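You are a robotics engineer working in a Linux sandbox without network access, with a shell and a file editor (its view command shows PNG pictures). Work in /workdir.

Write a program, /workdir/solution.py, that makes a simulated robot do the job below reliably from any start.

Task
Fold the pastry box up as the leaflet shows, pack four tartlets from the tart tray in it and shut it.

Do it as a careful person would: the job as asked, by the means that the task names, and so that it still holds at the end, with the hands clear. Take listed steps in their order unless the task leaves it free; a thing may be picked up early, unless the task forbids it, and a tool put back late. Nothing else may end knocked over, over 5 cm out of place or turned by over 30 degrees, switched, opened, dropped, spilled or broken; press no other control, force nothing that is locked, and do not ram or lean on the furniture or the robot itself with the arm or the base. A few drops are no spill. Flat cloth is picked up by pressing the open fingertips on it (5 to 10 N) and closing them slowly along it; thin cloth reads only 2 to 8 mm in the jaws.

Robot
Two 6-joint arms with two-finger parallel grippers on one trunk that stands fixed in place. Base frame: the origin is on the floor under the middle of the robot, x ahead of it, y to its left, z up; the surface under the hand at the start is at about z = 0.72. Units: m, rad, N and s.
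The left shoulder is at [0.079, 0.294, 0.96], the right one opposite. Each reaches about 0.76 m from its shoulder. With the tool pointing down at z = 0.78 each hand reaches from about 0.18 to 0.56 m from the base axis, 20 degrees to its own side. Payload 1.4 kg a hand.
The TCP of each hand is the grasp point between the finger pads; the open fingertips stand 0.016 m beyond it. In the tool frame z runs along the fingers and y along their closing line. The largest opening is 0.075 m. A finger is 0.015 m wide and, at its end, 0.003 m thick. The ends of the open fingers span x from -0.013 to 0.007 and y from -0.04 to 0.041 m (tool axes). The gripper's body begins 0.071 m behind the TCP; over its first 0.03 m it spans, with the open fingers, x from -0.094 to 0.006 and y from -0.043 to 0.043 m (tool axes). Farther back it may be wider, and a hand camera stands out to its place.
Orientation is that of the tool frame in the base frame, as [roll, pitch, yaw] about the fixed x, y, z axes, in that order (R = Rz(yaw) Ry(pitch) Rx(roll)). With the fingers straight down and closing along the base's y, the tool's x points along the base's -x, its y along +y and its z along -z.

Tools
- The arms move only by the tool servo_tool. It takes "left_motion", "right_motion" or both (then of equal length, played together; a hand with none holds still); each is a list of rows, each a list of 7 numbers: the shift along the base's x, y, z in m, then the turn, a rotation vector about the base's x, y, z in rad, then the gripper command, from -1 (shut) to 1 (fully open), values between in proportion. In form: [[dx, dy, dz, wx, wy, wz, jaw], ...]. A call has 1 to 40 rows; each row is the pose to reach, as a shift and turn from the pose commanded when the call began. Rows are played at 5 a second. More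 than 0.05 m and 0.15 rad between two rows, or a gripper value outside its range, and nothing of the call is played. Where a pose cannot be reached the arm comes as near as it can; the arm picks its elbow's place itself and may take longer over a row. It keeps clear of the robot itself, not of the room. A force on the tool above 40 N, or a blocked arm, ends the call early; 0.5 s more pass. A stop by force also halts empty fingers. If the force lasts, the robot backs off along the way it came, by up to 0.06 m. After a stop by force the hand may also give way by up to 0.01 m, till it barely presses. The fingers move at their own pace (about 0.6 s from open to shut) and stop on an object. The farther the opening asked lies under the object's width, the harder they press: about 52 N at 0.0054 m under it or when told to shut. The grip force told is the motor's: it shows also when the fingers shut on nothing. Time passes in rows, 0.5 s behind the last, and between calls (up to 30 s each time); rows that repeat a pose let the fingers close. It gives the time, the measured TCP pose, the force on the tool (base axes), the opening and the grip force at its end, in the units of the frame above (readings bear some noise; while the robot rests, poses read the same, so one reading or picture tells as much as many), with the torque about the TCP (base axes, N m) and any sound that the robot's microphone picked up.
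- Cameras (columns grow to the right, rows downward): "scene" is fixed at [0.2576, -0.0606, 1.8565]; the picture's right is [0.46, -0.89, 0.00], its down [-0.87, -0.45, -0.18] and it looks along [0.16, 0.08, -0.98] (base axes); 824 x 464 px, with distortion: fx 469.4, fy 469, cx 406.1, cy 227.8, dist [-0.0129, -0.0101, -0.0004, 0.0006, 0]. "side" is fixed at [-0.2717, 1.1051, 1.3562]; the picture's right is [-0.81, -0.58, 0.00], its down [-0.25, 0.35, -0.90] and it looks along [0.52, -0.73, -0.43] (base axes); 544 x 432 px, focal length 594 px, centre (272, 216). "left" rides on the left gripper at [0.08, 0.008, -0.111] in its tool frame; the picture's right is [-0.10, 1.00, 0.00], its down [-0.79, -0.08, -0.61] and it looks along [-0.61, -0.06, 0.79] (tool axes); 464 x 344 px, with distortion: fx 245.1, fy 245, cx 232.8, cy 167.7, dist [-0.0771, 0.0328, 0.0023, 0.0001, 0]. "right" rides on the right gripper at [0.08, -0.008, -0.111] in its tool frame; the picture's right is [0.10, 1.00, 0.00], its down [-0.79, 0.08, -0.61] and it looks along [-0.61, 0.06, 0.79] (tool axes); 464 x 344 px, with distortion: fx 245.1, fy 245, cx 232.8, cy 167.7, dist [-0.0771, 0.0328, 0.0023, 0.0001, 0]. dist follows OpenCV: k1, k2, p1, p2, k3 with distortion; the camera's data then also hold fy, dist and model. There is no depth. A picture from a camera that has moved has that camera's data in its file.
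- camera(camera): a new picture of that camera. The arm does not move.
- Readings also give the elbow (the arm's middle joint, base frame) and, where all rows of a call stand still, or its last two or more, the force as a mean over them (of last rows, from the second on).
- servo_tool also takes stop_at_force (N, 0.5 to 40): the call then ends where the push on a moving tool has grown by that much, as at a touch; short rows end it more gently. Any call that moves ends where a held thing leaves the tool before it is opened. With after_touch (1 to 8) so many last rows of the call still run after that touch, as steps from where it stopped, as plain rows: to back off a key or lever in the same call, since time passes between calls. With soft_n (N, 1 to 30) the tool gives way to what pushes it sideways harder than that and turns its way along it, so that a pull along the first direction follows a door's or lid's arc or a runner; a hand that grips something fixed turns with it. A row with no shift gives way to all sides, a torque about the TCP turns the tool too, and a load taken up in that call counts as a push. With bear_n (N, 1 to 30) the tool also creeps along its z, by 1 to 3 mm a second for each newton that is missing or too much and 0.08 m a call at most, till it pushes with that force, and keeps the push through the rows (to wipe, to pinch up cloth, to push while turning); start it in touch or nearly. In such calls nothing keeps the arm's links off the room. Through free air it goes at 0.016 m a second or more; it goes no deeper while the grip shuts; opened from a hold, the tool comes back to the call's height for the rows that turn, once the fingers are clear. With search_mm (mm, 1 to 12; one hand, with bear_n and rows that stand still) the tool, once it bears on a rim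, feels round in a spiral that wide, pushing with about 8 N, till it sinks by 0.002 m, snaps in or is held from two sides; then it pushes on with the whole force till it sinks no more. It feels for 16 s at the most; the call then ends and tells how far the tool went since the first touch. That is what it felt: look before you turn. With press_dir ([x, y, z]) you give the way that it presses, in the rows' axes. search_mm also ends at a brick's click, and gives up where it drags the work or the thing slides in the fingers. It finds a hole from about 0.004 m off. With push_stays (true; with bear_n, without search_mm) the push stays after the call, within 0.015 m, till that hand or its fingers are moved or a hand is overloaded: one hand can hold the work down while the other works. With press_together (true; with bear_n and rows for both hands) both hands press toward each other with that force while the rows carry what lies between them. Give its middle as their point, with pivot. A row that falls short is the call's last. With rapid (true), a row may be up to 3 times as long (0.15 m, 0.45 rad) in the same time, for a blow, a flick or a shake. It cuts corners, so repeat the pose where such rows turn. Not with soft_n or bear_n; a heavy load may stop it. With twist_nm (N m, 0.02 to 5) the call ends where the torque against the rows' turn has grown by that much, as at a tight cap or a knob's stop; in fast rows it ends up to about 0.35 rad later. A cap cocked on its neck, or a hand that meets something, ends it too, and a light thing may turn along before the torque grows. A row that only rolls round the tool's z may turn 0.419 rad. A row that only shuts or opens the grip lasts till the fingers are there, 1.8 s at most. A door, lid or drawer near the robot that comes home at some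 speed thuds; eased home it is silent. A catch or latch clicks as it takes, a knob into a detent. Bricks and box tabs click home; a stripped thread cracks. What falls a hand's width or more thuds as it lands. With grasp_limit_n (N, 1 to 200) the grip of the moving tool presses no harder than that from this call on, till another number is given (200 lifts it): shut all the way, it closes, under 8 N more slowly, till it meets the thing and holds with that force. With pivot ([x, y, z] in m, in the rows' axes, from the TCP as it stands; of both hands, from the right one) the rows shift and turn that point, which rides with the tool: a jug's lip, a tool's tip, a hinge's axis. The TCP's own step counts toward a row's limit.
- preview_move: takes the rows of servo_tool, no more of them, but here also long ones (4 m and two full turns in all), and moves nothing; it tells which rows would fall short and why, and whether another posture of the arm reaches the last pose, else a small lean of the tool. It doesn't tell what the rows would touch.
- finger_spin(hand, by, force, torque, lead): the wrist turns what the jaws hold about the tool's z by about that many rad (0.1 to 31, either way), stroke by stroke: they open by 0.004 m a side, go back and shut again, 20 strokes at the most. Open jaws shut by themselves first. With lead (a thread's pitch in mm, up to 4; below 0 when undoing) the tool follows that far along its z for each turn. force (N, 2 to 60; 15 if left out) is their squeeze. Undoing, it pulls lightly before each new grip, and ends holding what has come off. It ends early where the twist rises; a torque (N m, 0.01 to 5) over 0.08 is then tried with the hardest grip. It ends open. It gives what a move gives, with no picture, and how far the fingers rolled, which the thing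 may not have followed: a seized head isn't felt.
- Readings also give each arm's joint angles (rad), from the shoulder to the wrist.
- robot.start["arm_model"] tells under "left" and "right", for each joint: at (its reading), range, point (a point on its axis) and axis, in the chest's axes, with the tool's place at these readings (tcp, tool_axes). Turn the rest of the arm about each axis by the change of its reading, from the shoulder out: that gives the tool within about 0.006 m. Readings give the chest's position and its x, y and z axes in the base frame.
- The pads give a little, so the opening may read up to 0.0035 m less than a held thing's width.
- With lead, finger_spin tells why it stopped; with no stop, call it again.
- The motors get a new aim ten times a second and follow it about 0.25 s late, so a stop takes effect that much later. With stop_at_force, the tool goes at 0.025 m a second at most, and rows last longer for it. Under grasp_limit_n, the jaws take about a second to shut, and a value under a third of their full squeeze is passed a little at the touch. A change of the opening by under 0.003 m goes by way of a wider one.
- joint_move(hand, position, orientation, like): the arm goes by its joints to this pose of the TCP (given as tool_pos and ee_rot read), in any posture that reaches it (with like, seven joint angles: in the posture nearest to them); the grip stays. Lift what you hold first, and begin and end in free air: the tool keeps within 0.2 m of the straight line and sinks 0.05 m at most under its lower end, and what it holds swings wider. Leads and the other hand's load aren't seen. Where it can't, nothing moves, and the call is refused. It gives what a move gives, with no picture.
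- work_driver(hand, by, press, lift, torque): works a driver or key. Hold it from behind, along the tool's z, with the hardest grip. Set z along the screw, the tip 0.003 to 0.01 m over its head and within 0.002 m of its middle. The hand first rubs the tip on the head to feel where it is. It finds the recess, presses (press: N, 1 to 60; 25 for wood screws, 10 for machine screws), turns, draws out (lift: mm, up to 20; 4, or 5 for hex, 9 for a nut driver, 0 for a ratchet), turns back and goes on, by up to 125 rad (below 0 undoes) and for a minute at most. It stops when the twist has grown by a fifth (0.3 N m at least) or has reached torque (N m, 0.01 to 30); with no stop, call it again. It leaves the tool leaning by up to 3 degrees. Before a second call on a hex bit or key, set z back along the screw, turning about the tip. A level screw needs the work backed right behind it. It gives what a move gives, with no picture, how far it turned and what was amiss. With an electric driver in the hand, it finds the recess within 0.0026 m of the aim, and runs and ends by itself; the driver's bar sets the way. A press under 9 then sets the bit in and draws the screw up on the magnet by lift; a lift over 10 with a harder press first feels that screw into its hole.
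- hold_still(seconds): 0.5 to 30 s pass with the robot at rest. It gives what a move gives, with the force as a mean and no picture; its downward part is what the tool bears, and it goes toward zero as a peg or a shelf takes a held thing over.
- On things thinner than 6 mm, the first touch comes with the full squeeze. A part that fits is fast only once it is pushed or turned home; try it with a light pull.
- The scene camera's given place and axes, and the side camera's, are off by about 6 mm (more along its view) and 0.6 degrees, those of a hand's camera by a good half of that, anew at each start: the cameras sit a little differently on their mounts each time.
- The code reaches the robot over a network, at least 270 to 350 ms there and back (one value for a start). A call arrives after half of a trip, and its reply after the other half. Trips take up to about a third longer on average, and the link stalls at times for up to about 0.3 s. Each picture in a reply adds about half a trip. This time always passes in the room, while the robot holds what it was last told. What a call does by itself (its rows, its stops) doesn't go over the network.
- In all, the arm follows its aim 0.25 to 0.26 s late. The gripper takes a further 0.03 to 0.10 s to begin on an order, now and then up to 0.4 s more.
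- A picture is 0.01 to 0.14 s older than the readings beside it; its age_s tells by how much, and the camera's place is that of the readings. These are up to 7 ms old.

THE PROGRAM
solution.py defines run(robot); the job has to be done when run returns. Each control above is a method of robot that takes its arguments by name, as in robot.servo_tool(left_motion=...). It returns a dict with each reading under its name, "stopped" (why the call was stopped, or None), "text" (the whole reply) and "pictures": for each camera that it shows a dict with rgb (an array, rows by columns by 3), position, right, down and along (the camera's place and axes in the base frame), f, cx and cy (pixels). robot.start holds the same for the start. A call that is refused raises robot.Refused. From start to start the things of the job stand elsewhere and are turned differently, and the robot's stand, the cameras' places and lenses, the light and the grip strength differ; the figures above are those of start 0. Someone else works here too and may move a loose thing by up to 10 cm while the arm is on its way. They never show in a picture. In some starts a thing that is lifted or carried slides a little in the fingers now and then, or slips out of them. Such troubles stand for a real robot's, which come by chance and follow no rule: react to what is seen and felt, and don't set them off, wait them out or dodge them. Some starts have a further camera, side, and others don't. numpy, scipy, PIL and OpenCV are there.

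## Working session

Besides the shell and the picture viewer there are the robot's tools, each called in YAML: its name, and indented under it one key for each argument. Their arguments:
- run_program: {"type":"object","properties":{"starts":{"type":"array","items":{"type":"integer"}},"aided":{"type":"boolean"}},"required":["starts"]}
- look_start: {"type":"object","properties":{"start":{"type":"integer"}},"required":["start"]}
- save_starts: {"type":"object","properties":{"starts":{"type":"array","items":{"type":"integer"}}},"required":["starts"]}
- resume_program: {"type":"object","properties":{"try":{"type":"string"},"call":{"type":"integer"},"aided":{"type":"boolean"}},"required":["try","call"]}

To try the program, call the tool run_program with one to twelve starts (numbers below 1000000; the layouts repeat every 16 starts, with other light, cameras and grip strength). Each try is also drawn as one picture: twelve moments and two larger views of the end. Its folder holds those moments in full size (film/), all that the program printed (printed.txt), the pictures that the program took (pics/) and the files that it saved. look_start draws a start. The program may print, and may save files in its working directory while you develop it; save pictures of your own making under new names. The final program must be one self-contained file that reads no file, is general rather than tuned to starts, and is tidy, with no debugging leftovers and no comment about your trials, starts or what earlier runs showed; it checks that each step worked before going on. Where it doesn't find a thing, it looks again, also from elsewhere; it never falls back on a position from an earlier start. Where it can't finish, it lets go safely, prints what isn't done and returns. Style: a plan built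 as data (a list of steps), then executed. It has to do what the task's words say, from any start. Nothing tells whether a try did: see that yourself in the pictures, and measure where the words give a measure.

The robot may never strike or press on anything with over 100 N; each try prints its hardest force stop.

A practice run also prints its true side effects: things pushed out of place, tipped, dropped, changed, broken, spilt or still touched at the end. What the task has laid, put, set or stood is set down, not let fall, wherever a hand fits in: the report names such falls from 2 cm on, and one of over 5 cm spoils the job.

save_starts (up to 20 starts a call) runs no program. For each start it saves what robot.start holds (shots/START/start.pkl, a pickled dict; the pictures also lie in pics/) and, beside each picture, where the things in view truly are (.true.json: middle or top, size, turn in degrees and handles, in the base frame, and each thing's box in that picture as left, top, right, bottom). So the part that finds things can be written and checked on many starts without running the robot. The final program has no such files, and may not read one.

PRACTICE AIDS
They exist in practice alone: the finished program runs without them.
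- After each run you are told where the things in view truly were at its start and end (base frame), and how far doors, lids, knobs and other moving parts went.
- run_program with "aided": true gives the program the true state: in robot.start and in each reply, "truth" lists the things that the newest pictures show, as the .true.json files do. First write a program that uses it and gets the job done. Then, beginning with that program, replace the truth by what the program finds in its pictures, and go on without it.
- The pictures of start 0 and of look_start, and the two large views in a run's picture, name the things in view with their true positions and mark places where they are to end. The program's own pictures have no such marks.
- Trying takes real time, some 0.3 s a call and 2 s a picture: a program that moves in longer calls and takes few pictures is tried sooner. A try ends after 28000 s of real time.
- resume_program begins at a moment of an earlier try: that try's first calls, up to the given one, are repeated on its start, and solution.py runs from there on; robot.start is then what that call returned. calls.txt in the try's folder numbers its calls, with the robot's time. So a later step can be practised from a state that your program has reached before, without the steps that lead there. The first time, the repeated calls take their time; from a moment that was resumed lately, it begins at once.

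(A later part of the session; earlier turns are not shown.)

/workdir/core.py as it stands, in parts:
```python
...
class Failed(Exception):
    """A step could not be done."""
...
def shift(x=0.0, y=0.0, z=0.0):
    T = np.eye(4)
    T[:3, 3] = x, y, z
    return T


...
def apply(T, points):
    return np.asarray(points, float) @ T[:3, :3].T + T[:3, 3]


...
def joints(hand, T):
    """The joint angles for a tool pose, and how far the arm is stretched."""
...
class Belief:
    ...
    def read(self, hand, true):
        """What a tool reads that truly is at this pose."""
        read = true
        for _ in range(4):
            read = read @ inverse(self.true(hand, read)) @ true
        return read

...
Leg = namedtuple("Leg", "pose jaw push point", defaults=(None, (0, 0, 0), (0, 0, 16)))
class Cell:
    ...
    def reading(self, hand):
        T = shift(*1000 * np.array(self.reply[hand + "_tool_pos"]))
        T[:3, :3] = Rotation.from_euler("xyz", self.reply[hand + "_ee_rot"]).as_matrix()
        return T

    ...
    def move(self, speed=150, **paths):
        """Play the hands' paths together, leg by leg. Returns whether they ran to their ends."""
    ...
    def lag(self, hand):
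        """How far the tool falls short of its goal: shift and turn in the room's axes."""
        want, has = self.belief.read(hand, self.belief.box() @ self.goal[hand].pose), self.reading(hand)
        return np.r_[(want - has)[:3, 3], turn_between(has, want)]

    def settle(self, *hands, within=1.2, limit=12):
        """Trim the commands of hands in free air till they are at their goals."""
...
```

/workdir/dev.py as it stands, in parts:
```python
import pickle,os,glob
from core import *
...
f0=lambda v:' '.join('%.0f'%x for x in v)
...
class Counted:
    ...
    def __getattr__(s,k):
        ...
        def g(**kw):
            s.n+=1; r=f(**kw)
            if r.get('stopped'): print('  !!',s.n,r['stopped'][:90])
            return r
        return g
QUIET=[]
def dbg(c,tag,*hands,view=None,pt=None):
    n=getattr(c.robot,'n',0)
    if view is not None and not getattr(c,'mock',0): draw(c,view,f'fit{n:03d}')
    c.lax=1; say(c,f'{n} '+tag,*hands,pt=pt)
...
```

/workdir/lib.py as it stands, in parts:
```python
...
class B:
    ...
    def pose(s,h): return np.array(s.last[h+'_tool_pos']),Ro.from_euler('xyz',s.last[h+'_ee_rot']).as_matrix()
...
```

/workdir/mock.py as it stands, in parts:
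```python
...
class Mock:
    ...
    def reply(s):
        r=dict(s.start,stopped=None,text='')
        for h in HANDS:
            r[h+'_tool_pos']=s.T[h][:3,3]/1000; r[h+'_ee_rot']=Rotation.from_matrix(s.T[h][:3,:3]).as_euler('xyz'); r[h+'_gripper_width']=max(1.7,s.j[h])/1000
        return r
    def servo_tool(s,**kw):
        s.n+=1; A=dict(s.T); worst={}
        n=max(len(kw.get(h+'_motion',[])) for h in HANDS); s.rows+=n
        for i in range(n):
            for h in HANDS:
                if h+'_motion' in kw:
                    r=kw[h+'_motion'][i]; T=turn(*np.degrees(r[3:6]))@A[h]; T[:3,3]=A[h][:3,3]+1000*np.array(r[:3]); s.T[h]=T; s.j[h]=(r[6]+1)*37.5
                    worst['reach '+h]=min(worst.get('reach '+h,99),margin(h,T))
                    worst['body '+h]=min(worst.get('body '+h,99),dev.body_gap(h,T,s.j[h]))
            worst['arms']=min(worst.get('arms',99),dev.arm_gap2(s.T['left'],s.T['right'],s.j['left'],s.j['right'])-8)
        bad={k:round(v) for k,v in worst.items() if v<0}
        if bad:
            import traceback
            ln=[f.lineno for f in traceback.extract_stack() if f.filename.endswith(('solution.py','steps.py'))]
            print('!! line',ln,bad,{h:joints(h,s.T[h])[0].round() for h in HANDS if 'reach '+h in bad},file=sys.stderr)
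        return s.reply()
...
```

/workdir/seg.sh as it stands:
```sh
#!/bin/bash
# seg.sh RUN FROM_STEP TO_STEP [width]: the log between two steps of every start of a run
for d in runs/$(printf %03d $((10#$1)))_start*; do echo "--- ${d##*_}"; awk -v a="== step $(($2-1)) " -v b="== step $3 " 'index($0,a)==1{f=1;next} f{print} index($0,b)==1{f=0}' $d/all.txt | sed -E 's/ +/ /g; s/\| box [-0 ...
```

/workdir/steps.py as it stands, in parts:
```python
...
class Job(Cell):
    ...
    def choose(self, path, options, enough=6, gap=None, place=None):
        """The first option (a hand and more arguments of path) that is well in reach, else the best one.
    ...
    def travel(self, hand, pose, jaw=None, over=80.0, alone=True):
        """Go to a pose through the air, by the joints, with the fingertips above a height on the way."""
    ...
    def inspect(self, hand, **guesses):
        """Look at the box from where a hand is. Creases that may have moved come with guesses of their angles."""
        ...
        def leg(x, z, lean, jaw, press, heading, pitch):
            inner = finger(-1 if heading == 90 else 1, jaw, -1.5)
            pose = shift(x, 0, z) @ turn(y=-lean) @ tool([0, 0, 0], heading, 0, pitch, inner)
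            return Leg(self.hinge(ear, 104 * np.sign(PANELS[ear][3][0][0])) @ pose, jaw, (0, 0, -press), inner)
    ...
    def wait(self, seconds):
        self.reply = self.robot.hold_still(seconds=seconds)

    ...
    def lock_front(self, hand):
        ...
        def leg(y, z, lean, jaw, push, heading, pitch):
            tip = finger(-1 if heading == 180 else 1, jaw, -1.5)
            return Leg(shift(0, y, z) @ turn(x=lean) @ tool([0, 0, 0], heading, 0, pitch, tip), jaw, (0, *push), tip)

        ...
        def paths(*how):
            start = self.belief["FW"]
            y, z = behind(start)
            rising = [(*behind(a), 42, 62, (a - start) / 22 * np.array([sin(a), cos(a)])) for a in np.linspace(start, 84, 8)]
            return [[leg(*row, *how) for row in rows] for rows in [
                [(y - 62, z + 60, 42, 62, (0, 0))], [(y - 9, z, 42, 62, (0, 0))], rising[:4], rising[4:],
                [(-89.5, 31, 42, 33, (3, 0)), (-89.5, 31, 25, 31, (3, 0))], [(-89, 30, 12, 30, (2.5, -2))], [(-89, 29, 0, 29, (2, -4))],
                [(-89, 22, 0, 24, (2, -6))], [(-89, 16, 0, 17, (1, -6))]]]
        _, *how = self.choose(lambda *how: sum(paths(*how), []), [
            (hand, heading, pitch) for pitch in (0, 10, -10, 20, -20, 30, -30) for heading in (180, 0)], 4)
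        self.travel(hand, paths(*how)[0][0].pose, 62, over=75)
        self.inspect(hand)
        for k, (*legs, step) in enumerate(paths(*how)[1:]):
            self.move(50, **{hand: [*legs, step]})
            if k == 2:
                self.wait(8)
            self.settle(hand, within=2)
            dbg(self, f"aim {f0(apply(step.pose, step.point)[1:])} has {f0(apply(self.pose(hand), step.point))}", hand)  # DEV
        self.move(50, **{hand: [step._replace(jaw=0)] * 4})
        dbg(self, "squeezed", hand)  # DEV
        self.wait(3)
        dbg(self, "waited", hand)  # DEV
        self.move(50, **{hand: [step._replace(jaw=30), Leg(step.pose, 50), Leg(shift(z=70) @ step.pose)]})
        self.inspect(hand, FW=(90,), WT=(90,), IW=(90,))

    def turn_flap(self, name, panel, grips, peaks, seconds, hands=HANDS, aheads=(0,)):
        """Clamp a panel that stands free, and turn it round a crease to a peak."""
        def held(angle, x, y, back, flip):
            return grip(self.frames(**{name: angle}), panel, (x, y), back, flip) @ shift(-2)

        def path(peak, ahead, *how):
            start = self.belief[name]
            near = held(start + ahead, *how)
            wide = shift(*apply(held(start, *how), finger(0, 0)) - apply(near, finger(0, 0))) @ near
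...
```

run_program:
  starts: [7,10]
  aided: true

```text
start 7: the program ran to its end; ended at 554 s after 238 calls; force stops 0; side effects: none; picture: runs/071_start7/film.png
truly, at the start (base frame, m): pastry box middle [0.352, -0.018, 0.721], turned -15.0 degrees; tartlet middle [0.374, -0.299, 0.733], turned 121.0 degrees; pastry box inside top [0.352, -0.016, 0.723], turned -15.0 degrees; tartlet middle [0.521, -0.337, 0.733], turned 75.0 degrees; tartlet middle [0.299, -0.287, 0.733], turned 144.0 degrees; tartlet middle [0.446, -0.326, 0.733], turned 98.0 degrees; pastry box left side middle [0.255, 0.008, 0.721], turned to 0.0 degrees (shut 90.0, open 0.0); pastry box left front ear middle [0.227, -0.094, 0.721], turned to 0.0 degrees (shut 90.0, open 0.0); tart tray middle [0.41, -0.312, 0.724], turned 75.0 degrees; pastry box front wall middle [0.324, -0.12, 0.721], turned to -0.0 degrees (shut 90.0, open 0.0); hopper lid middle [0.36, -0.507, 0.736], turned -90.0 degrees; pastry box wall top middle [0.318, -0.141, 0.721], turned to 0.0 degrees (shut 90.0, open 0.0); pastry box inner wall middle [0.313, -0.161, 0.721], turned to 0.0 degrees (shut 90.0, open 0.0); pastry box left back ear middle [0.283, 0.109, 0.721], turned to 0.0 degrees (shut 90.0, open 0.0); pastry box back wall middle [0.379, 0.084, 0.721], turned to -0.0 degrees (shut 90.0, open 0.0); pastry box right side middle [0.448, -0.044, 0.721], turned to 0.0 degrees (shut 90.0, open 0.0)
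truly, at the end (base frame, m): pastry box middle [0.394, 0.179, 0.721], turned 3.0 degrees; tartlet middle [0.374, -0.299, 0.733], turned 121.0 degrees; pastry box inside top [0.394, 0.18, 0.723], turned 3.0 degrees; tartlet middle [0.521, -0.337, 0.733], turned 75.0 degrees; tartlet middle [0.299, -0.287, 0.733], turned 144.0 degrees; tartlet middle [0.446, -0.326, 0.733], turned 98.0 degrees; pastry box inner wall middle [0.399, 0.084, 0.767], turned to 72.2 degrees (shut 90.0, open 0.0); pastry box wall top middle [0.4, 0.069, 0.754], turned to 24.8 degrees (shut 90.0, open 0.0); pastry box front wall middle [0.399, 0.081, 0.736], turned to 51.8 degrees (shut 90.0, open 0.0); pastry box left front ear middle [0.337, 0.089, 0.742], turned to 81.4 degrees (shut 90.0, open 0.0); pastry box right front ear middle [0.458, 0.097, 0.741], turned to 84.1 degrees (shut 90.0, open 0.0); pastry box right side middle [0.477, 0.183, 0.74], turned to 86.7 degrees (shut 90.0, open 0.0); pastry box left side middle [0.31, 0.174, 0.74], turned to 83.3 degrees (shut 90.0, open 0.0); pastry box right back ear middle [0.451, 0.269, 0.741], turned to 80.0 degrees (shut 90.0, open 0.0); pastry box left back ear middle [0.327, 0.262, 0.742], turned to 81.6 degrees (shut 90.0, open 0.0); pastry box back wall middle [0.388, 0.284, 0.721], turned to -0.0 degrees (shut 90.0, open 0.0)
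truly, parts that move: pastry box left side turns from 90 (shut) to 0 (open) degrees: 0 at the start, -0.2 to 140.5 on the way, 83.3 at the end; pastry box left front ear turns from 90 (shut) to 0 (open) degrees: 0 at the start, -9.3 to 135.2 on the way, 81.4 at the end; pastry box front wall turns from 90 (shut) to 0 (open) degrees: -0 at the start, -0 to 90.8 on the way, 51.8 at the end; pastry box wall top turns from 90 (shut) to 0 (open) degrees: 0 at the start, -6 to 111.9 on the way, 24.8 at the end; pastry box inner wall turns from 90 (shut) to 0 (open) degrees: 0 at the start, 0 to 121.9 on the way, 72.2 at the end; pastry box left back ear turns from 90 (shut) to 0 (open) degrees: 0 at the start, -11.8 to 159.2 on the way, 81.6 at the end; pastry box back wall turns from 90 (shut) to 0 (open) degrees: -0 at the start, -1.4 to 0.3 on the way, -0 at the end; pastry box right side turns from 90 (shut) to 0 (open) degrees: 0 at the start, -0.3 to 146.2 on the way, 86.7 at the end
  !! 228 stopped in row 2 (right hand): the held thing left the tool; the commanded pose is now the
RESULT not locked

start 10: the program ran to its end; ended at 590 s after 252 calls; force stops 0; side effects: none; picture: runs/071_start10/film.png
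truly, at the start (base frame, m): pastry box middle [0.467, 0.17, 0.721], turned -21.0 degrees; tartlet middle [0.509, -0.157, 0.733], turned -117.0 degrees; pastry box inside top [0.468, 0.171, 0.723], turned -21.0 degrees; tartlet middle [0.454, -0.104, 0.733], turned -140.0 degrees; tartlet middle [0.607, -0.273, 0.733], turned -71.0 degrees; tartlet middle [0.552, -0.22, 0.733], turned -94.0 degrees; pastry box left front ear middle [0.336, 0.106, 0.721], turned to 0.0 degrees (shut 90.0, open 0.0); pastry box left side middle [0.374, 0.205, 0.721], turned to 0.0 degrees (shut 90.0, open 0.0); pastry box front wall middle [0.43, 0.071, 0.721], turned to -0.0 degrees (shut 90.0, open 0.0); pastry box wall top middle [0.422, 0.051, 0.721], turned to 0.0 degrees (shut 90.0, open 0.0); pastry box inner wall middle [0.414, 0.031, 0.721], turned to 0.0 degrees (shut 90.0, open 0.0); pastry box left back ear middle [0.411, 0.303, 0.721], turned to 0.0 degrees (shut 90.0, open 0.0); pastry box right front ear middle [0.523, 0.035, 0.721], turned to 0.0 degrees (shut 90.0, open 0.0); pastry box right side middle [0.561, 0.134, 0.721], turned to 0.0 degrees (shut 90.0, open 0.0); pastry box back wall middle [0.505, 0.268, 0.721], turned to -0.0 degrees (shut 90.0, open 0.0); pump valve middle [0.37, -0.507, 0.73], turned -90.0 degrees
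truly, at the end (base frame, m): pastry box middle [0.429, 0.176, 0.721], turned 1.0 degrees; tartlet middle [0.51, -0.158, 0.733], turned -117.0 degrees; pastry box inside top [0.429, 0.178, 0.723], turned 1.0 degrees; tartlet middle [0.454, -0.105, 0.733], turned -140.0 degrees; tartlet middle [0.608, -0.274, 0.733], turned -71.0 degrees; tartlet middle [0.552, -0.221, 0.733], turned -94.0 degrees; pastry box inner wall middle [0.43, 0.073, 0.77], turned to 18.9 degrees (shut 90.0, open 0.0); pastry box wall top middle [0.431, 0.064, 0.751], turned to 54.3 degrees (shut 90.0, open 0.0); pastry box front wall middle [0.43, 0.076, 0.735], turned to 44.8 degrees (shut 90.0, open 0.0); pastry box left front ear middle [0.367, 0.087, 0.743], turned to 76.3 degrees (shut 90.0, open 0.0); pastry box right front ear middle [0.49, 0.09, 0.741], turned to 82.5 degrees (shut 90.0, open 0.0); pastry box left back ear middle [0.365, 0.261, 0.743], turned to 84.3 degrees (shut 90.0, open 0.0); pastry box right back ear middle [0.49, 0.263, 0.741], turned to 80.1 degrees (shut 90.0, open 0.0); pastry box back wall middle [0.428, 0.281, 0.722], turned to 0.2 degrees (shut 90.0, open 0.0); pastry box left side middle [0.345, 0.175, 0.74], turned to 80.1 degrees (shut 90.0, open 0.0); pastry box right side middle [0.512, 0.177, 0.74], turned to 86.5 degrees (shut 90.0, open 0.0)
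truly, parts that move: pastry box left front ear turns from 90 (shut) to 0 (open) degrees: 0 at the start, -1.4 to 135.8 on the way, 76.3 at the end; pastry box left side turns from 90 (shut) to 0 (open) degrees: 0 at the start, -0.2 to 135.3 on the way, 80.1 at the end; pastry box front wall turns from 90 (shut) to 0 (open) degrees: -0 at the start, -0 to 93.7 on the way, 44.8 at the end; pastry box wall top turns from 90 (shut) to 0 (open) degrees: 0 at the start, 0 to 94 on the way, 54.3 at the end; pastry box inner wall turns from 90 (shut) to 0 (open) degrees: 0 at the start, -0.2 to 43.1 on the way, 18.9 at the end; pastry box left back ear turns from 90 (shut) to 0 (open) degrees: 0 at the start, -0.4 to 163 on the way, 84.3 at the end; pastry box right front ear turns from 90 (shut) to 0 (open) degrees: 0 at the start, -23.7 to 142.5 on the way, 82.5 at the end; pastry box right side turns from 90 (shut) to 0 (open) degrees: 0 at the start, -0.1 to 146.2 on the way, 86.5 at the end
RESULT not locked
```

```bash
cd /workdir; ./seg.sh 71 17 20 200 | sed -E 's/ (RS|LS|RBE|LBE)[0-9]+//g; s/\| [rl] [-0-9.]+ /| /'
```

```text
--- start10
choose right 70 0 -10 0 1 slack 6
189 see 0.50 d1.4  RFE73 LFE70 FW29 WT1 
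191 around | -135.5 28.4 F -1 -1 -1 w30.0  RFE73 LFE70 FW29 WT1 
192 clamped | -135.6 27.5 F -1 -0 1 w1.9 g54  RFE73 LFE70 FW29 
193 turned | -132.3 22.8 F -1 -1 6 w1.9 g54  RFE73 LFE70 FW13 WT14 IW41 
194 held | -132.1 22.9 F -1 -1 5 w1.9 g54  RFE73 LFE70 FW13 WT12 IW43 
195 back | -131.3 28.3 F -1 -2 1 w1.9 g54  RFE73 LFE70 FW21 WT5 IW33 
197 see 0.85 d0.3  RFE73 LFE70 FW22 WT1 IW23 
choose right 118 20 20 -40 1 slack 4
199 see 0.60 d0.4  RFE73 LFE70 FW22 WT1 IW23 
202 around | -123.8 15.3 F -1 -2 4 w29.8  RFE73 LFE70 FW22 WT1 IW23 
203 clamped | -120.9 19.7 F -1 -1 2 w2.5 g54  RFE73 LFE70 FW29 WT9 IW4 
204 turned | -109.0 13.7 F -1 -5 10 w2.3 g54  RFE73 LFE70 FW17 WT94 IW5 
205 held | -108.5 13.7 F 0 -0 11 w2.3 g54  RFE73 LFE70 FW17 WT94 IW5 
206 back | -117.7 18.0 F 2 3 0 w2.3 g54  RFE73 LFE70 FW18 WT70 IW5 
208 see 0.75 d0.9  RFE73 LFE70 FW18 WT54 IW13 
== step 17 curls [] call 209 t512  RFE73 LFE70 FW18 WT54 IW13 
choose left 180 30 -76 slack 20
212 see 0.79 d0.7  RFE73 LFE70 FW18 IW13 
213 pinned | 42.0 -0.5 F -2 0 26 w0.2 g42  RFE73 LFE70 FW18 WT54 
== step 18 hold ['left', 26] call 214 t524  RFE73 LFE70 FW18 WT54 
choose right 180 30 slack 17
216 see 0.79 d0.8  RFE73 LFE70 FW18 WT54 IW13 
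217 aim -127 6 has -1 -129 6 | -105.0 26.0 F -1 -1 0 w62.3  RFE73 LFE70 FW18 WT54 IW13 
221 aim -108 22 has 0 -109 21 | -85.6 41.2 F -2 -3 -1 w62.9  RFE73 LFE71 FW40 WT54 IW13 
225 aim -91 31 has 0 -92 32 | -68.1 52.0 F 2 -3 -3 w62.8 g2  RFE86 LFE85 FW77 WT54 IW13 
229 aim -90 31 has -1 -84 37 | -69.8 43.0 F -2 -4 6 w31.1 g2  RFE108 LFE109 FW94 WT52 IW24 
233 aim -89 30 has 0 -85 38 | -70.1 40.8 F -4 -5 7 w30.7  RFE109 LFE109 FW93 WT53 IW35 
237 aim -89 29 has 1 -84 43 | -69.0 41.8 F -0 1 11 w29.1  RFE110 LFE110 FW93 WT58 IW35 
241 aim -89 22 has 1 -81 41 | -69.2 40.4 F -4 -3 15 w24.4 g6  RFE110 LFE110 FW92 WT64 IW28 
245 aim -89 16 has 1 -80 41 | -71.6 39.9 F -4 -1 17 w17.7 g4  RFE110 LFE110 FW92 WT69 IW22 
246 squeezed | -74.0 40.0 F -4 -1 15 w0.1 g42  RFE109 LFE109 FW92 WT74 IW17 
247 waited | -73.9 39.8 F -2 -1 16 w0.1 g41  RFE109 LFE109 FW92 WT75 IW17 
249 see 0.98 d0.5  RFE82 LFE76 FW45 WT54 IW19 
== step 19 lock_front ['right'] call 250 t586  RFE82 LFE76 FW45 WT54 IW19 
== step 20 let_go [] call 252 t590  RFE82 LFE76 FW45 WT54 IW19 
--- start7
choose left 125 10 20 -40 1 slack 6
187 see 0.82 d1.2  RFE74 LFE73 FW31 WT1 
190 around | -120.4 22.3 F 0 -2 -1 w30.1  RFE74 LFE73 FW31 WT1 
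191 clamped | -118.0 26.2 F -0 1 1 w2.4 g52  RFE74 LFE73 FW35 WT5 
192 turned | -120.6 10.8 F -2 2 14 w2.3 g53 | box -3 1 3 y-2 t1 RFE74 LFE70 FW8 WT112 IW7 BW-1 
193 held | -120.7 11.1 F -2 2 12 w2.3 g52 | box -3 0 3 y-2 t1 RFE74 LFE70 FW8 WT112 IW7 BW-1 
194 back | -119.6 22.5 F -1 0 -2 w2.3 g52  RFE74 LFE70 FW20 WT75 IW2 
196 see 0.91 d0.3  RFE74 LFE70 FW20 WT65 IW1 
== step 17 curls [] call 197 t479  RFE74 LFE70 FW20 WT65 IW1 
choose left 180 30 -74 slack 20
199 see 0.84 d1.0  RFE74 LFE70 FW20 WT65 IW1 
200 pinned | 41.6 -0.8 F -1 0 26 w0.3 g40  RFE74 LFE70 FW20 WT65 
== step 18 hold ['left', 26] call 201 t487  RFE74 LFE70 FW20 WT65 
choose right 180 20 slack 17
203 see 0.71 d0.5  RFE74 LFE70 FW20 WT65 IW1 
205 aim -126 7 has -0 -126 8 | -102.5 28.4 F -1 -1 1 w62.0  RFE74 LFE70 FW20 WT65 IW1 
208 aim -108 23 has 1 -109 22 | -85.4 41.8 F 1 -1 -2 w62.4 g2  RFE74 LFE71 FW40 WT65 IW1 
212 aim -91 31 has 0 -92 31 | -68.3 51.9 F -0 -5 -1 w62.4 g2  RFE86 LFE85 FW76 WT65 IW1 
216 aim -90 31 has -1 -92 32 | -77.4 37.7 F 0 -4 3 w33.3 g24  RFE85 LFE85 FW72 WT-6 IW115 
220 aim -89 30 has -2 -88 32 | -72.8 34.5 F -1 -4 4 w33.2 g29  RFE99 LFE98 FW83 WT-6 IW117 
223 aim -89 29 has -1 -89 31 | -74.9 30.0 F -2 -3 7 w32.6 g30  RFE89 LFE89 FW85 WT5 IW117 
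227 aim -89 22 has -1 -89 29 | -76.5 28.5 F -2 -3 15 w32.2 g50  RFE89 LFE88 FW83 WT5 IW118 
 !! 228 stopped in row 2 (right hand): the held thing left the tool; the commanded pose is now the
231 aim -89 16 has -3 -89 5 | -80.7 4.8 F -2 -3 1 w16.9 g2  RFE89 LFE89 FW89 WT51 IW114 
232 squeezed | -81.2 4.9 F -0 -0 -0 w8.6 g46 | box -4 2 2 y0 t1 RFE90 LFE90 FW91 WT57 IW122 
233 waited | -81.3 4.8 F -1 0 0 w8.6 g47 | box -4 2 2 y0 t1 RFE90 LFE90 FW91 WT58 IW122 
235 see 0.97 d1.1  RFE84 LFE81 FW52 WT25 IW72 
== step 19 lock_front ['right'] call 236 t550  RFE84 LFE81 FW52 WT25 IW72 
== step 20 let_go [] call 238 t554  RFE84 LFE81 FW52 WT25 IW72 
```

```bash
cd /workdir && python3 - <<'E'
s=open('steps.py').read()
a=s.index("                [(-89.5, 31, 42, 33"); b=s.index("        _, *how = self.choose(lambda *how: sum(paths(*how), [])")
s=s[:a]+'''                [(-91, 31, 56, 62, (3, 0)), (-91, 31, 56, 42, (3, 0))], [(-91, 31, 40, 38, (1, -3))], [(-91, 31, 22, 33, (-1.5, -7))],
                [(-91, 30, 5, 30, (-2.5, -9))], [(-90, 24, 0, 24, (-2, -9))], [(-89, 17, 0, 17, (-1.5, -8))], [(-89, 14, 0, 11, (-1, -7))]]]
'''+s[b:]
s=s.replace('''                self.wait(8)
            self.settle(hand, within=2)''','''                self.wait(8)
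            self.settle(hand, within=2, limit=20)''')
s=s.replace('''        self.move(50, **{hand: [step._replace(jaw=0)] * 4})
        dbg(self, "squeezed", hand)  # DEV
        self.wait(3)
''','''        self.wait(3)
''')
open('steps.py','w').write(s)
E
grep -n "call 197\|^197" runs/071_start7/all.txt runs/071_start7/calls.txt | cut -c1-200
```

```text
runs/071_start7/all.txt:123:== step 17 curls [] call 197 t479 | box -1 -1 2 y-0 t0 RS78 LS79 RFE74 LFE70 RBE80 LBE82 FW20 WT65 IW1 
runs/071_start7/calls.txt:197:197 478.9 s hold_still
```

resume_program:
  try: "runs/071_start7"
  call: 197
  aided: true

```text
start 7: the program crashed; ended at 578 s after 51 calls; force stops 0; side effects: none; picture: runs/072_start7/film.png
truly, at the start (base frame, m): pastry box middle [0.352, -0.018, 0.721], turned -15.0 degrees; tartlet middle [0.374, -0.299, 0.733], turned 121.0 degrees; pastry box inside top [0.352, -0.016, 0.723], turned -15.0 degrees; tartlet middle [0.521, -0.337, 0.733], turned 75.0 degrees; tartlet middle [0.299, -0.287, 0.733], turned 144.0 degrees; tartlet middle [0.446, -0.326, 0.733], turned 98.0 degrees; pastry box left side middle [0.255, 0.008, 0.721], turned to 0.0 degrees (shut 90.0, open 0.0); pastry box left front ear middle [0.227, -0.094, 0.721], turned to 0.0 degrees (shut 90.0, open 0.0); tart tray middle [0.41, -0.312, 0.724], turned 75.0 degrees; pastry box front wall middle [0.324, -0.12, 0.721], turned to -0.0 degrees (shut 90.0, open 0.0); hopper lid middle [0.36, -0.507, 0.736], turned -90.0 degrees; pastry box wall top middle [0.318, -0.141, 0.721], turned to 0.0 degrees (shut 90.0, open 0.0); pastry box inner wall middle [0.313, -0.161, 0.721], turned to 0.0 degrees (shut 90.0, open 0.0); pastry box left back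 ear middle [0.283, 0.109, 0.721], turned to 0.0 degrees (shut 90.0, open 0.0); pastry box back wall middle [0.379, 0.084, 0.721], turned to -0.0 degrees (shut 90.0, open 0.0); pastry box right side middle [0.448, -0.044, 0.721], turned to 0.0 degrees (shut 90.0, open 0.0)
truly, at the end (base frame, m): pastry box middle [0.389, 0.162, 0.722], turned 1.0 degrees; tartlet middle [0.374, -0.299, 0.733], turned 121.0 degrees; pastry box inside top [0.389, 0.164, 0.723], turned 1.0 degrees; tartlet middle [0.521, -0.337, 0.733], turned 75.0 degrees; tartlet middle [0.299, -0.287, 0.733], turned 144.0 degrees; tartlet middle [0.446, -0.326, 0.733], turned 98.0 degrees; pastry box right side middle [0.471, 0.163, 0.74], turned to 88.3 degrees (shut 90.0, open 0.0); pastry box right front ear middle [0.449, 0.079, 0.741], turned to 89.5 degrees (shut 90.0, open 0.0); pastry box wall top middle [0.39, 0.079, 0.76], turned to 70.3 degrees (shut 90.0, open 0.0); pastry box inner wall middle [0.39, 0.083, 0.743], turned to 107.2 degrees (shut 90.0, open 0.0); pastry box front wall middle [0.39, 0.075, 0.74], turned to 89.5 degrees (shut 90.0, open 0.0); pastry box right back ear middle [0.449, 0.25, 0.74], turned to 80.1 degrees (shut 90.0, open 0.0); pastry box left front ear middle [0.33, 0.078, 0.741], turned to 89.5 degrees (shut 90.0, open 0.0); pastry box left side middle [0.306, 0.161, 0.74], turned to 87.5 degrees (shut 90.0, open 0.0); pastry box back wall middle [0.388, 0.267, 0.721], turned to -0.0 degrees (shut 90.0, open 0.0); pastry box left back ear middle [0.327, 0.248, 0.741], turned to 81.7 degrees (shut 90.0, open 0.0)
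truly, parts that move: pastry box left side turns from 90 (shut) to 0 (open) degrees: 0 at the start, -0.2 to 140.5 on the way, 87.5 at the end; pastry box left front ear turns from 90 (shut) to 0 (open) degrees: 0 at the start, -9.3 to 135.2 on the way, 89.5 at the end; pastry box front wall turns from 90 (shut) to 0 (open) degrees: -0 at the start, -0 to 92.7 on the way, 89.5 at the end; pastry box wall top turns from 90 (shut) to 0 (open) degrees: 0 at the start, 0 to 111.9 on the way, 70.3 at the end; pastry box inner wall turns from 90 (shut) to 0 (open) degrees: 0 at the start, 0 to 107.9 on the way, 107.2 at the end; pastry box left back ear turns from 90 (shut) to 0 (open) degrees: 0 at the start, -11.8 to 159.2 on the way, 81.7 at the end; pastry box back wall turns from 90 (shut) to 0 (open) degrees: -0 at the start, -1.4 to 0.3 on the way, -0 at the end; pastry box right side turns from 90 (shut) to 0 (open) degrees: 0 at the start, -0.3 to 146.2 on the way, 88.3 at the end
  !! 234 stopped in row 1 (right hand): the held thing left the tool; the commanded pose is now the
  !! 235 stopped in row 2 (right hand): the held thing left the tool; the commanded pose is now the
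Traceback (most recent call last):
  File "solution.py", line 37, in run
    play(begin(robot,Job),PLAN)
    ~~~~^^^^^^^^^^^^^^^^^^^^^^^
  File "/workdir/dev.py", line 138, in play
    f,*a=plan[job.step]; a=[x(job) if type(x).__name__=='At' else x for x in a]; f(job,*a); job.step+=1
                                                                                 ~^^^^^^^^
  File "/workdir/steps.py", line 421, in tip_over
    self.travel(hand, path(*how)[0][0], 30, over=50)
    ~~~~~~~~~~~^^^^^^^^^^^^^^^^^^^^^^^^^^^^^^^^^^^^^
  File "/workdir/steps.py", line 125, in travel
    raise Failed(f"the {hand} hand did not get to its place")
core.Failed: the left hand did not get to its place
```

```bash
cd /workdir; ls runs | tail -2; cat runs/072*/all.txt | sed -E 's/ +/ /g; s/ (RBE|LBE)[0-9]+//g; s/\| [rl] [-0-9.]+ /| /' | cut -c1-170 | head -40
```

```text
071_start7
072_start7
resumed 071_start7/state_0197.pkl 0.0006
choose left 180 30 -74 slack 20
199 see 0.84 d1.7 | box -1 1 2 y-0 t0 RS78 LS79 RFE74 LFE70 FW20 WT65 IW1 
200 pinned | 41.5 -0.6 F 1 -0 25 w0.0 g40 | box -1 1 1 y-0 t0 RS78 LS79 RFE74 LFE70 FW20 WT65 
== step 18 hold ['left', 26] call 201 t487 | box -1 1 1 y-0 t0 RS78 LS79 RFE74 LFE70 FW20 WT65 
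choose right 180 20 slack 18
203 see 0.74 d0.5 | box -1 -0 1 y-1 t0 RS78 LS79 RFE74 LFE70 FW20 WT65 IW1 
204 aim -126 7 has -1 -127 8 | -103.9 28.2 F 0 -0 1 w62.1 | box -1 -0 1 y-1 t0 RS78 LS79 RFE74 LFE70 FW20 WT65 IW1 
207 aim -108 23 has -1 -109 22 | -85.5 42.1 F -0 -2 -1 w62.2 | box -1 -0 1 y-1 t0 RS78 LS77 RFE74 LFE71 FW40 WT65 IW1 
210 aim -91 31 has -1 -92 31 | -68.3 51.0 F 0 -5 -0 w62.4 g2 | box -0 -0 1 y-1 t0 RS78 LS76 RFE85 LFE84 FW74 WT65 IW1 
214 aim -91 31 has 0 -90 33 | -78.3 50.3 F -0 -3 0 w42.4 | box -0 -0 1 y-1 t0 RS78 LS77 RFE87 LFE88 FW82 WT56 IW1 
218 aim -91 31 has -2 -92 29 | -77.3 41.1 F -3 -3 2 w38.1 | box -0 -0 1 y-1 t0 RS80 LS79 RFE92 LFE93 FW79 WT73 IW5 
221 aim -91 31 has -1 -92 32 | -76.8 37.2 F -3 -2 9 w33.3 g4 | box -0 -0 1 y-1 t0 RS84 LS83 RFE102 LFE105 FW85 WT79 IW9 
225 aim -91 30 has -2 -90 31 | -74.8 31.4 F -2 1 12 w30.8 g6 | box -0 -0 1 y-1 t0 RS91 LS92 RFE94 LFE108 FW91 WT90 IW13 
229 aim -90 24 has 4 -91 7 | -78.6 6.5 F -5 -0 10 w24.6 g4 | box -0 -0 1 y-1 t0 RS90 LS90 RFE90 LFE90 FW90 WT98 IW56 
233 aim -89 17 has 2 -90 9 | -81.5 8.6 F 1 2 2 w18.1 g12 | box -0 -0 1 y-1 t0 RS89 LS88 RFE89 LFE89 FW89 WT80 IW85 
 !! 234 stopped in row 1 (right hand): the held thing left the tool; the commanded pose is now the
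 !! 235 stopped in row 2 (right hand): the held thing left the tool; the commanded pose is now the
237 aim -89 14 has -7 -97 6 | -91.9 5.0 F 3 4 1 w11.4 | box -6 -10 2 y-0 t0 RS88 LS88 RFE90 LFE90 FW90 WT70 IW108 
238 waited | -92.1 4.5 F 1 0 1 w11.4 | box -6 -10 2 y-0 t0 RS88 LS88 RFE90 LFE90 FW90 WT70 IW108 
240 see 1.00 d0.6 | box -2 -1 2 y0 t0 RS88 LS88 RFE90 LFE90 FW90 WT70 IW107 
== step 19 lock_front ['right'] call 241 t557 | box -2 -1 2 y0 t0 RS88 LS88 RFE90 LFE90 FW90 WT70 IW107 
== step 20 let_go [] call 243 t561 | box -2 -1 2 y0 t0 RS88 LS88 RFE90 LFE90 FW90 WT70 IW107 
== step 21 locked [] call 244 t563 | box -2 -1 2 y0 t0 RS88 LS88 RFE90 LFE90 FW90 WT70 IW107 
choose left 72 RS 1 0 0 slack 8
```

```bash
cd /workdir && ls runs/072_start7 | head -30 | tr '\n' ' '; grep -il "click" -r runs/072_start7 --include=*.txt --include=*.json | head; tail -22 runs/072_start7/calls.txt | cut -c1-200; tail -3 runs/072_start7/all.txt | cut -c1-200
```

```text
all.txt calls.txt film film.png fit199.png fit203.png fit240.png log.pkl pics printed.txt solution.py state_0201.pkl state_0241.pkl state_0243.pkl state_0244.pkl view199.pkl view203.pkl view240.pkl 227 534.6 s servo_tool
228 535.7 s servo_tool
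229 536.8 s servo_tool
230 538.4 s servo_tool
231 539.4 s servo_tool
232 540.5 s servo_tool
233 541.6 s servo_tool
234 543.0 s servo_tool
235 544.9 s servo_tool
236 546.3 s servo_tool
237 547.3 s servo_tool
238 551.2 s hold_still
239 554.8 s servo_tool
240 555.2 s camera
241 557.2 s hold_still
242 560.1 s servo_tool
243 561.4 s hold_still
244 562.7 s hold_still
245 569.0 s servo_tool
246 573.6 s servo_tool
247 575.6 s servo_tool
248 577.6 s servo_tool
== step 20 let_go [] call 243 t561 | box -2 -1 2 y0 t0 RS88 LS88 RFE90 LFE90 RBE80 LBE82 FW90 WT70 IW107 
== step 21 locked [] call 244 t563 | box -2 -1 2 y0 t0 RS88 LS88 RFE90 LFE90 RBE80 LBE82 FW90 WT70 IW107 
choose left 72 RS 1 0 0 slack 8
```

View /workdir/runs/072_start7/fit240.png

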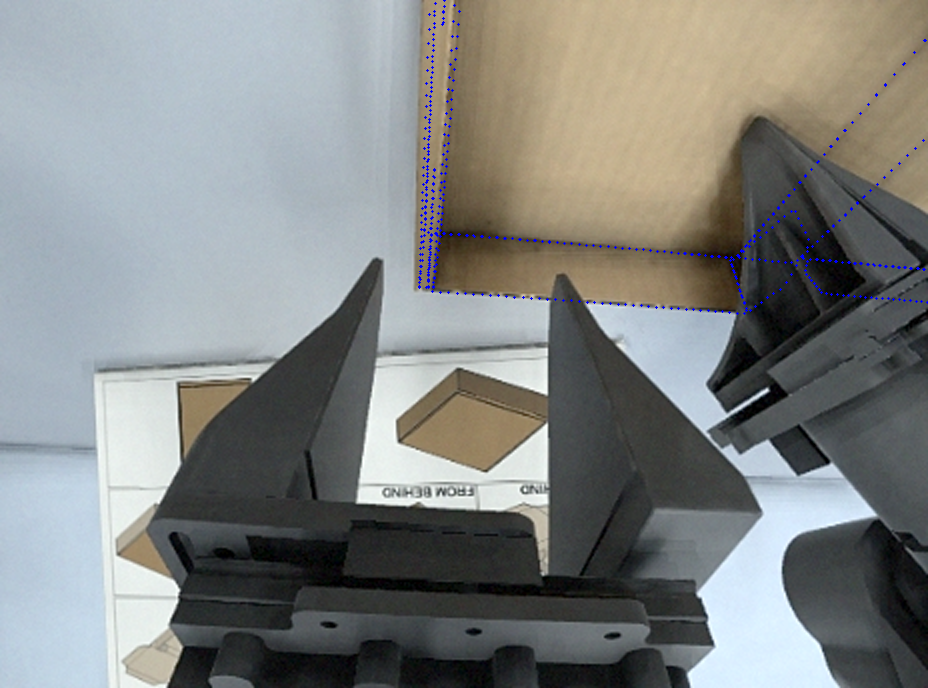

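```bash
cd /workdir && python3 - <<'E'
s=open('steps.py').read()
a=s.index("                [(-91, 31, 56, 62, (3, 0))"); b=s.index("    def turn_flap(")
s=s[:a]+'''                [(-91, 31, 56, 62, (3, 0)), (-91, 31, 56, 42, (3, 0)), (-91, 31, 40, 38, (1, -3))], [(-91, 31, 22, 33, (-1.5, -7))],
                [(-91, 30, 5, 30, (-2.5, -9))]]]
        _, *how = self.choose(lambda *how: sum(paths(*how), []), [
            (hand, heading, pitch) for pitch in (0, 10, -10, 20, -20, 30, -30) for heading in (180, 0)], 4)
        self.travel(hand, paths(*how)[0][0].pose, 62, over=75)
        self.inspect(hand)
        for k, (*legs, step) in enumerate(paths(*how)[1:]):
            self.move(50, **{hand: [*legs, step]})
            if k == 2:
                self.wait(8)
            self.settle(hand, within=2, limit=20)
            dbg(self, f"aim {f0(apply(step.pose, step.point)[1:])} has {f0(apply(self.pose(hand), step.point))}", hand)  # DEV
        for press in (10, 14, 18, 22):
            step = leg(-90, 24, 0, 25, (-1 - press / 6, -press), *how)
            self.move(40, **{hand: [step]})
            dbg(self, f"press {press} has {f0(apply(self.pose(hand), step.point))}", hand)  # DEV
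            if apply(self.pose(hand), step.point)[2] < 24:
                break
        self.trim[hand] *= 0
        for _ in range(3):
            step = leg(-88.5, 12, 0, 10, (0, 0), *how)._replace(jaw=0)
            if self.move(40, **{hand: [leg(-90, 14, 0, 18, (0, -3), *how), step, step, step]}):
                break
        dbg(self, "squeezed", hand)  # DEV
        for jaw in (12, 16):
            self.move(40, **{hand: [step._replace(jaw=jaw)] * 3})
            dbg(self, "opened", hand)  # DEV
        self.move(80, **{hand: [step._replace(jaw=30), Leg(shift(z=70) @ step.pose)]})
        self.inspect(hand, FW=(90,), WT=(90,), IW=(90,))

'''+s[b:]
s=s.replace('''                return
        raise Failed(f"the {hand} hand did not get''','''                return
            dbg(self, f"short {f0(self.lag(hand))} q {f0(joints(hand, self.reading(hand))[0])} want {f0(q1)} {self.reply['text'][:200]}", hand)  # DEV
        raise Failed(f"the {hand} hand did not get''')
open('steps.py','w').write(s)
s=open('dev.py').read()
s=s.replace('''            return r
        return g''','''            for l in r.get('text','').split('\\n'):
                if re.search('sound|click|heard|thud|crack',l,re.I): print('  !!',s.n,l[:120])
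            return r
        return g''').replace("import pickle,os,glob","import pickle,os,glob,re")
open('dev.py','w').write(s)
E
cat > tl.sh <<'E'
#!/bin/bash
# tl.sh [width]: the newest run's log, shortened
d=$(ls -d runs/* | tail -1); sed -E 's/ +/ /g; s/ ('"${DROP:-RBE|LBE}"')-?[0-9]+//g; s/\| box [-0-9]+ [-0-9]+ [-0-9]+ y[-0-9]+ t0//' $d/all.txt | grep -E "${PAT:-.}" | cut -c1-${1:-170}
E
chmod +x tl.sh; grep -E "== step ([4-9]|1[0-7]) " runs/071_start7/all.txt | sed -E 's/\|[^|]*t0//' | cut -c1-130
```

```text
== step 4 side_up ['RS', 'RBE'] call 62 t136  RS42 RBE28 LBE1 
== step 5 side_up ['LS', 'LBE'] call 96 t205  RS42 LS48 RBE27 LBE28 RW2 
== step 6 bend ['RS', 14, 10] call 105 t234  RS87 LS48 RFE-10 RBE-3 LBE28 RW1 
== step 7 bend ['LS', 14, 10] call 115 t267  RS87 LS82 RFE-10 RBE-3 LBE-2 
== step 8 hold ['right'] call 120 t281  RS87 LS82 RFE-10 RBE-3 LBE-2 
== step 9 fold_ear ['left', 'LBE', 80] call 131 t305  RS87 LS79 RFE-10 LBE82 
== step 10 fold_ear ['left', 'RBE', 80] call 142 t334  RS79 LS79 RFE-10 RBE80 
== step 11 let_go [] call 144 t338  LS79 RFE-10 RBE80 LBE82 RW1 
== step 12 hold ['left'] call 149 t350  RS79 LS79 RFE-10 RBE80 LBE82 
== step 13 fold_ear ['right', 'LFE', 70] call 160 t375  RS79 LS83 RFE-10 LFE70 RBE80 LBE82 
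== step 14 fold_ear ['right', 'RFE', 70] call 171 t411  RS80 LS83 RFE74 LFE70 RBE80 LBE82 
== step 15 let_go [] call 173 t414  RS80 LS83 RFE74 LFE70 RBE80 LBE82 
== step 16 tip_over ['FW'] call 184 t444  RS79 LS83 RFE74 LFE73 RBE80 LBE82 FW31 WT1 
== step 17 curls [] call 197 t479  RS78 LS79 RFE74 LFE70 RBE80 LBE82 FW20 WT65 IW1 
```

resume_program:
  try: "runs/071_start7"
  call: 197
  aided: true

```text
start 7: the program crashed; ended at 563 s after 40 calls; force stops 0; side effects: none; picture: runs/073_start7/film.png
truly, at the start (base frame, m): pastry box middle [0.352, -0.018, 0.721], turned -15.0 degrees; tartlet middle [0.374, -0.299, 0.733], turned 121.0 degrees; pastry box inside top [0.352, -0.016, 0.723], turned -15.0 degrees; tartlet middle [0.521, -0.337, 0.733], turned 75.0 degrees; tartlet middle [0.299, -0.287, 0.733], turned 144.0 degrees; tartlet middle [0.446, -0.326, 0.733], turned 98.0 degrees; pastry box left side middle [0.255, 0.008, 0.721], turned to 0.0 degrees (shut 90.0, open 0.0); pastry box left front ear middle [0.227, -0.094, 0.721], turned to 0.0 degrees (shut 90.0, open 0.0); tart tray middle [0.41, -0.312, 0.724], turned 75.0 degrees; pastry box front wall middle [0.324, -0.12, 0.721], turned to -0.0 degrees (shut 90.0, open 0.0); hopper lid middle [0.36, -0.507, 0.736], turned -90.0 degrees; pastry box wall top middle [0.318, -0.141, 0.721], turned to 0.0 degrees (shut 90.0, open 0.0); pastry box inner wall middle [0.313, -0.161, 0.721], turned to 0.0 degrees (shut 90.0, open 0.0); pastry box left back ear middle [0.283, 0.109, 0.721], turned to 0.0 degrees (shut 90.0, open 0.0); pastry box back wall middle [0.379, 0.084, 0.721], turned to -0.0 degrees (shut 90.0, open 0.0); pastry box right side middle [0.448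, -0.044, 0.721], turned to 0.0 degrees (shut 90.0, open 0.0)
truly, at the end (base frame, m): pastry box middle [0.392, 0.16, 0.721], turned 1.0 degrees; tartlet middle [0.374, -0.299, 0.733], turned 121.0 degrees; pastry box inside top [0.392, 0.161, 0.723], turned 1.0 degrees; tartlet middle [0.521, -0.337, 0.733], turned 75.0 degrees; tartlet middle [0.299, -0.287, 0.733], turned 144.0 degrees; tartlet middle [0.446, -0.326, 0.733], turned 98.0 degrees; pastry box right side middle [0.474, 0.162, 0.74], turned to 88.5 degrees (shut 90.0, open 0.0); pastry box right front ear middle [0.454, 0.078, 0.74], turned to 89.4 degrees (shut 90.0, open 0.0); pastry box wall top middle [0.394, 0.076, 0.759], turned to 81.1 degrees (shut 90.0, open 0.0); pastry box inner wall middle [0.394, 0.08, 0.741], turned to 97.6 degrees (shut 90.0, open 0.0); pastry box front wall middle [0.394, 0.073, 0.74], turned to 89.2 degrees (shut 90.0, open 0.0); pastry box right back ear middle [0.451, 0.248, 0.74], turned to 79.8 degrees (shut 90.0, open 0.0); pastry box left front ear middle [0.335, 0.075, 0.741], turned to 89.4 degrees (shut 90.0, open 0.0); pastry box back wall middle [0.39, 0.265, 0.721], turned to 0.0 degrees (shut 90.0, open 0.0); pastry box left side middle [0.31, 0.157, 0.74], turned to 88.0 degrees (shut 90.0, open 0.0); pastry box left back ear middle [0.329, 0.244, 0.741], turned to 81.5 degrees (shut 90.0, open 0.0)
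truly, parts that move: pastry box left side turns from 90 (shut) to 0 (open) degrees: 0 at the start, 0 to 90.4 on the way, 88 at the end; pastry box left front ear turns from 90 (shut) to 0 (open) degrees: 0 at the start, 0 to 96.3 on the way, 89.4 at the end; pastry box front wall turns from 90 (shut) to 0 (open) degrees: -0 at the start, -0 to 90.5 on the way, 89.2 at the end; pastry box wall top turns from 90 (shut) to 0 (open) degrees: 0 at the start, 0 to 98.5 on the way, 81.1 at the end; pastry box inner wall turns from 90 (shut) to 0 (open) degrees: 0 at the start, 0 to 104.9 on the way, 97.6 at the end; pastry box left back ear turns from 90 (shut) to 0 (open) degrees: 0 at the start, 0 to 81.9 on the way, 81.5 at the end; pastry box back wall turns from 90 (shut) to 0 (open) degrees: -0 at the start, -0 to 0.3 on the way, 0 at the end; pastry box right side turns from 90 (shut) to 0 (open) degrees: 0 at the start, 0 to 90.4 on the way, 88.5 at the end
  !! 223 stopped in row 2 (right hand): the held thing left the tool; the commanded pose is now the
  !! 226 heard: click, click
Traceback (most recent call last):
  File "solution.py", line 37, in run
    play(begin(robot,Job),PLAN)
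    ~~~~^^^^^^^^^^^^^^^^^^^^^^^
  File "/workdir/dev.py", line 140, in play
    f,*a=plan[job.step]; a=[x(job) if type(x).__name__=='At' else x for x in a]; f(job,*a); job.step+=1
                                                                                 ~^^^^^^^^
  File "/workdir/steps.py", line 422, in tip_over
    self.travel(hand, path(*how)[0][0], 30, over=50)
    ~~~~~~~~~~~^^^^^^^^^^^^^^^^^^^^^^^^^^^^^^^^^^^^^
  File "/workdir/steps.py", line 126, in travel
    raise Failed(f"the {hand} hand did not get to its place")
core.Failed: the left hand did not get to its place
```

```bash
cd /workdir; ./tl.sh 330 | tail -n +8
```

```text
206 aim -126 7 has 1 -126 8 | r -0.1 -102.4 28.7 F -0 0 1 w62.0  RS78 LS79 RFE74 LFE70 FW20 WT65 IW1 
209 aim -108 23 has -0 -109 21 | r -1.5 -85.7 41.5 F 1 -2 -4 w62.4  RS78 LS77 RFE74 LFE71 FW40 WT65 IW1 
212 aim -91 31 has -1 -90 33 | r -2.0 -66.6 53.1 F -1 -6 0 w62.3  RS78 LS76 RFE86 LFE88 FW79 WT63 IW1 
215 aim -91 31 has -1 -89 31 | r -2.2 -74.7 43.3 F 1 0 1 w38.2  RS78 LS78 RFE93 LFE93 FW85 WT62 IW6 
218 aim -91 31 has -1 -90 32 | r -2.4 -74.8 38.4 F -2 -0 9 w33.5 g3  RS81 LS81 RFE96 LFE96 FW87 WT67 IW15 
222 aim -91 30 has -2 -92 24 | r -3.7 -77.2 24.9 F -3 -0 2 w30.4 g2  RS90 LS90 RFE89 LFE89 FW89 WT98 IW21 
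 !! 223 stopped in row 2 (right hand): the held thing left the tool; the commanded pose is now the
223 press 10 has -3 -85 27 | r -4.6 -72.7 27.3 F 4 6 2 w27.7  RS90 LS90 RFE89 LFE89 FW89 WT98 IW26 
224 press 14 has -7 -112 5 | r -8.4 -99.7 3.6 F -3 -2 9 w25.5 g5  RS90 LS90 RFE89 LFE89 FW88 WT98 IW58 
225 squeezed | r -4.7 -93.6 4.4 F -0 -0 0 w8.5 g47  RS88 LS88 RFE90 LFE90 FW90 WT76 IW105 
 !! 226 heard: click, click
226 opened | r -3.5 -92.2 4.5 F 1 0 -0 w11.4  RS88 LS88 RFE89 LFE89 FW89 WT81 IW98 heard: click, click
227 opened | r -2.8 -92.8 3.8 F 1 1 -0 w15.9  RS88 LS88 RFE89 LFE89 FW89 WT81 IW98 
229 see 0.96 d1.4  RS88 LS88 RFE89 LFE89 FW89 WT81 IW98 
== step 19 lock_front ['right'] call 230 t543  RS88 LS88 RFE89 LFE89 FW89 WT81 IW98 
== step 20 let_go [] call 232 t547  RS88 LS88 RFE89 LFE89 FW89 WT81 IW98 
== step 21 locked [] call 233 t548  RS88 LS88 RFE89 LFE89 FW89 WT81 IW98 
choose left 72 RS 1 0 0 slack 8
235 short -15 31 -56 -1 11 -2 q -18 35 89 48 94 -109 want -13 45 85 52 90 -102 time_s: 558.9
left_tool_pos: [0.4875, 0.1308, 0.8496]
left_ee_rot: [-2.979, 0.024, -1.548]
left_contact_force: [-0.6, 0.9, -0.1]
left_ft_torque: [0.0, -0.01, -0.02]
left_gripper_width: 0.0305
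left_gri | l 97.7 -28.5 114.2 F -1 1 -0 w30.5  RS88 LS88 RFE89 LFE89 FW89 WT81 IW98 
236 short -16 32 -56 -1 12 -2 q -18 35 89 47 95 -109 want -13 45 85 52 90 -102 time_s: 560.8
left_tool_pos: [0.4886, 0.1303, 0.8491]
left_ee_rot: [-2.971, 0.036, -1.543]
left_contact_force: [0.0, -0.2, 0.7]
left_ft_torque: [-0.01, 0.02, -0.01]
left_gripper_width: 0.0305
left_gri | l 98.9 -28.8 113.7 F -0 -0 1 w30.5  RS88 LS88 RFE89 LFE89 FW89 WT81 IW98 
237 short -16 31 -56 -1 12 -2 q -18 35 89 47 95 -109 want -13 45 85 52 90 -102 time_s: 562.7
left_tool_pos: [0.4885, 0.1307, 0.8496]
left_ee_rot: [-2.969, 0.033, -1.543]
left_contact_force: [-1.3, -0.9, 0.5]
left_ft_torque: [0.03, 0.0, -0.02]
left_gripper_width: 0.0305
left_grip | l 98.9 -28.4 114.3 F -1 -1 0 w30.5  RS88 LS88 RFE89 LFE89 FW89 WT81 IW98 
```

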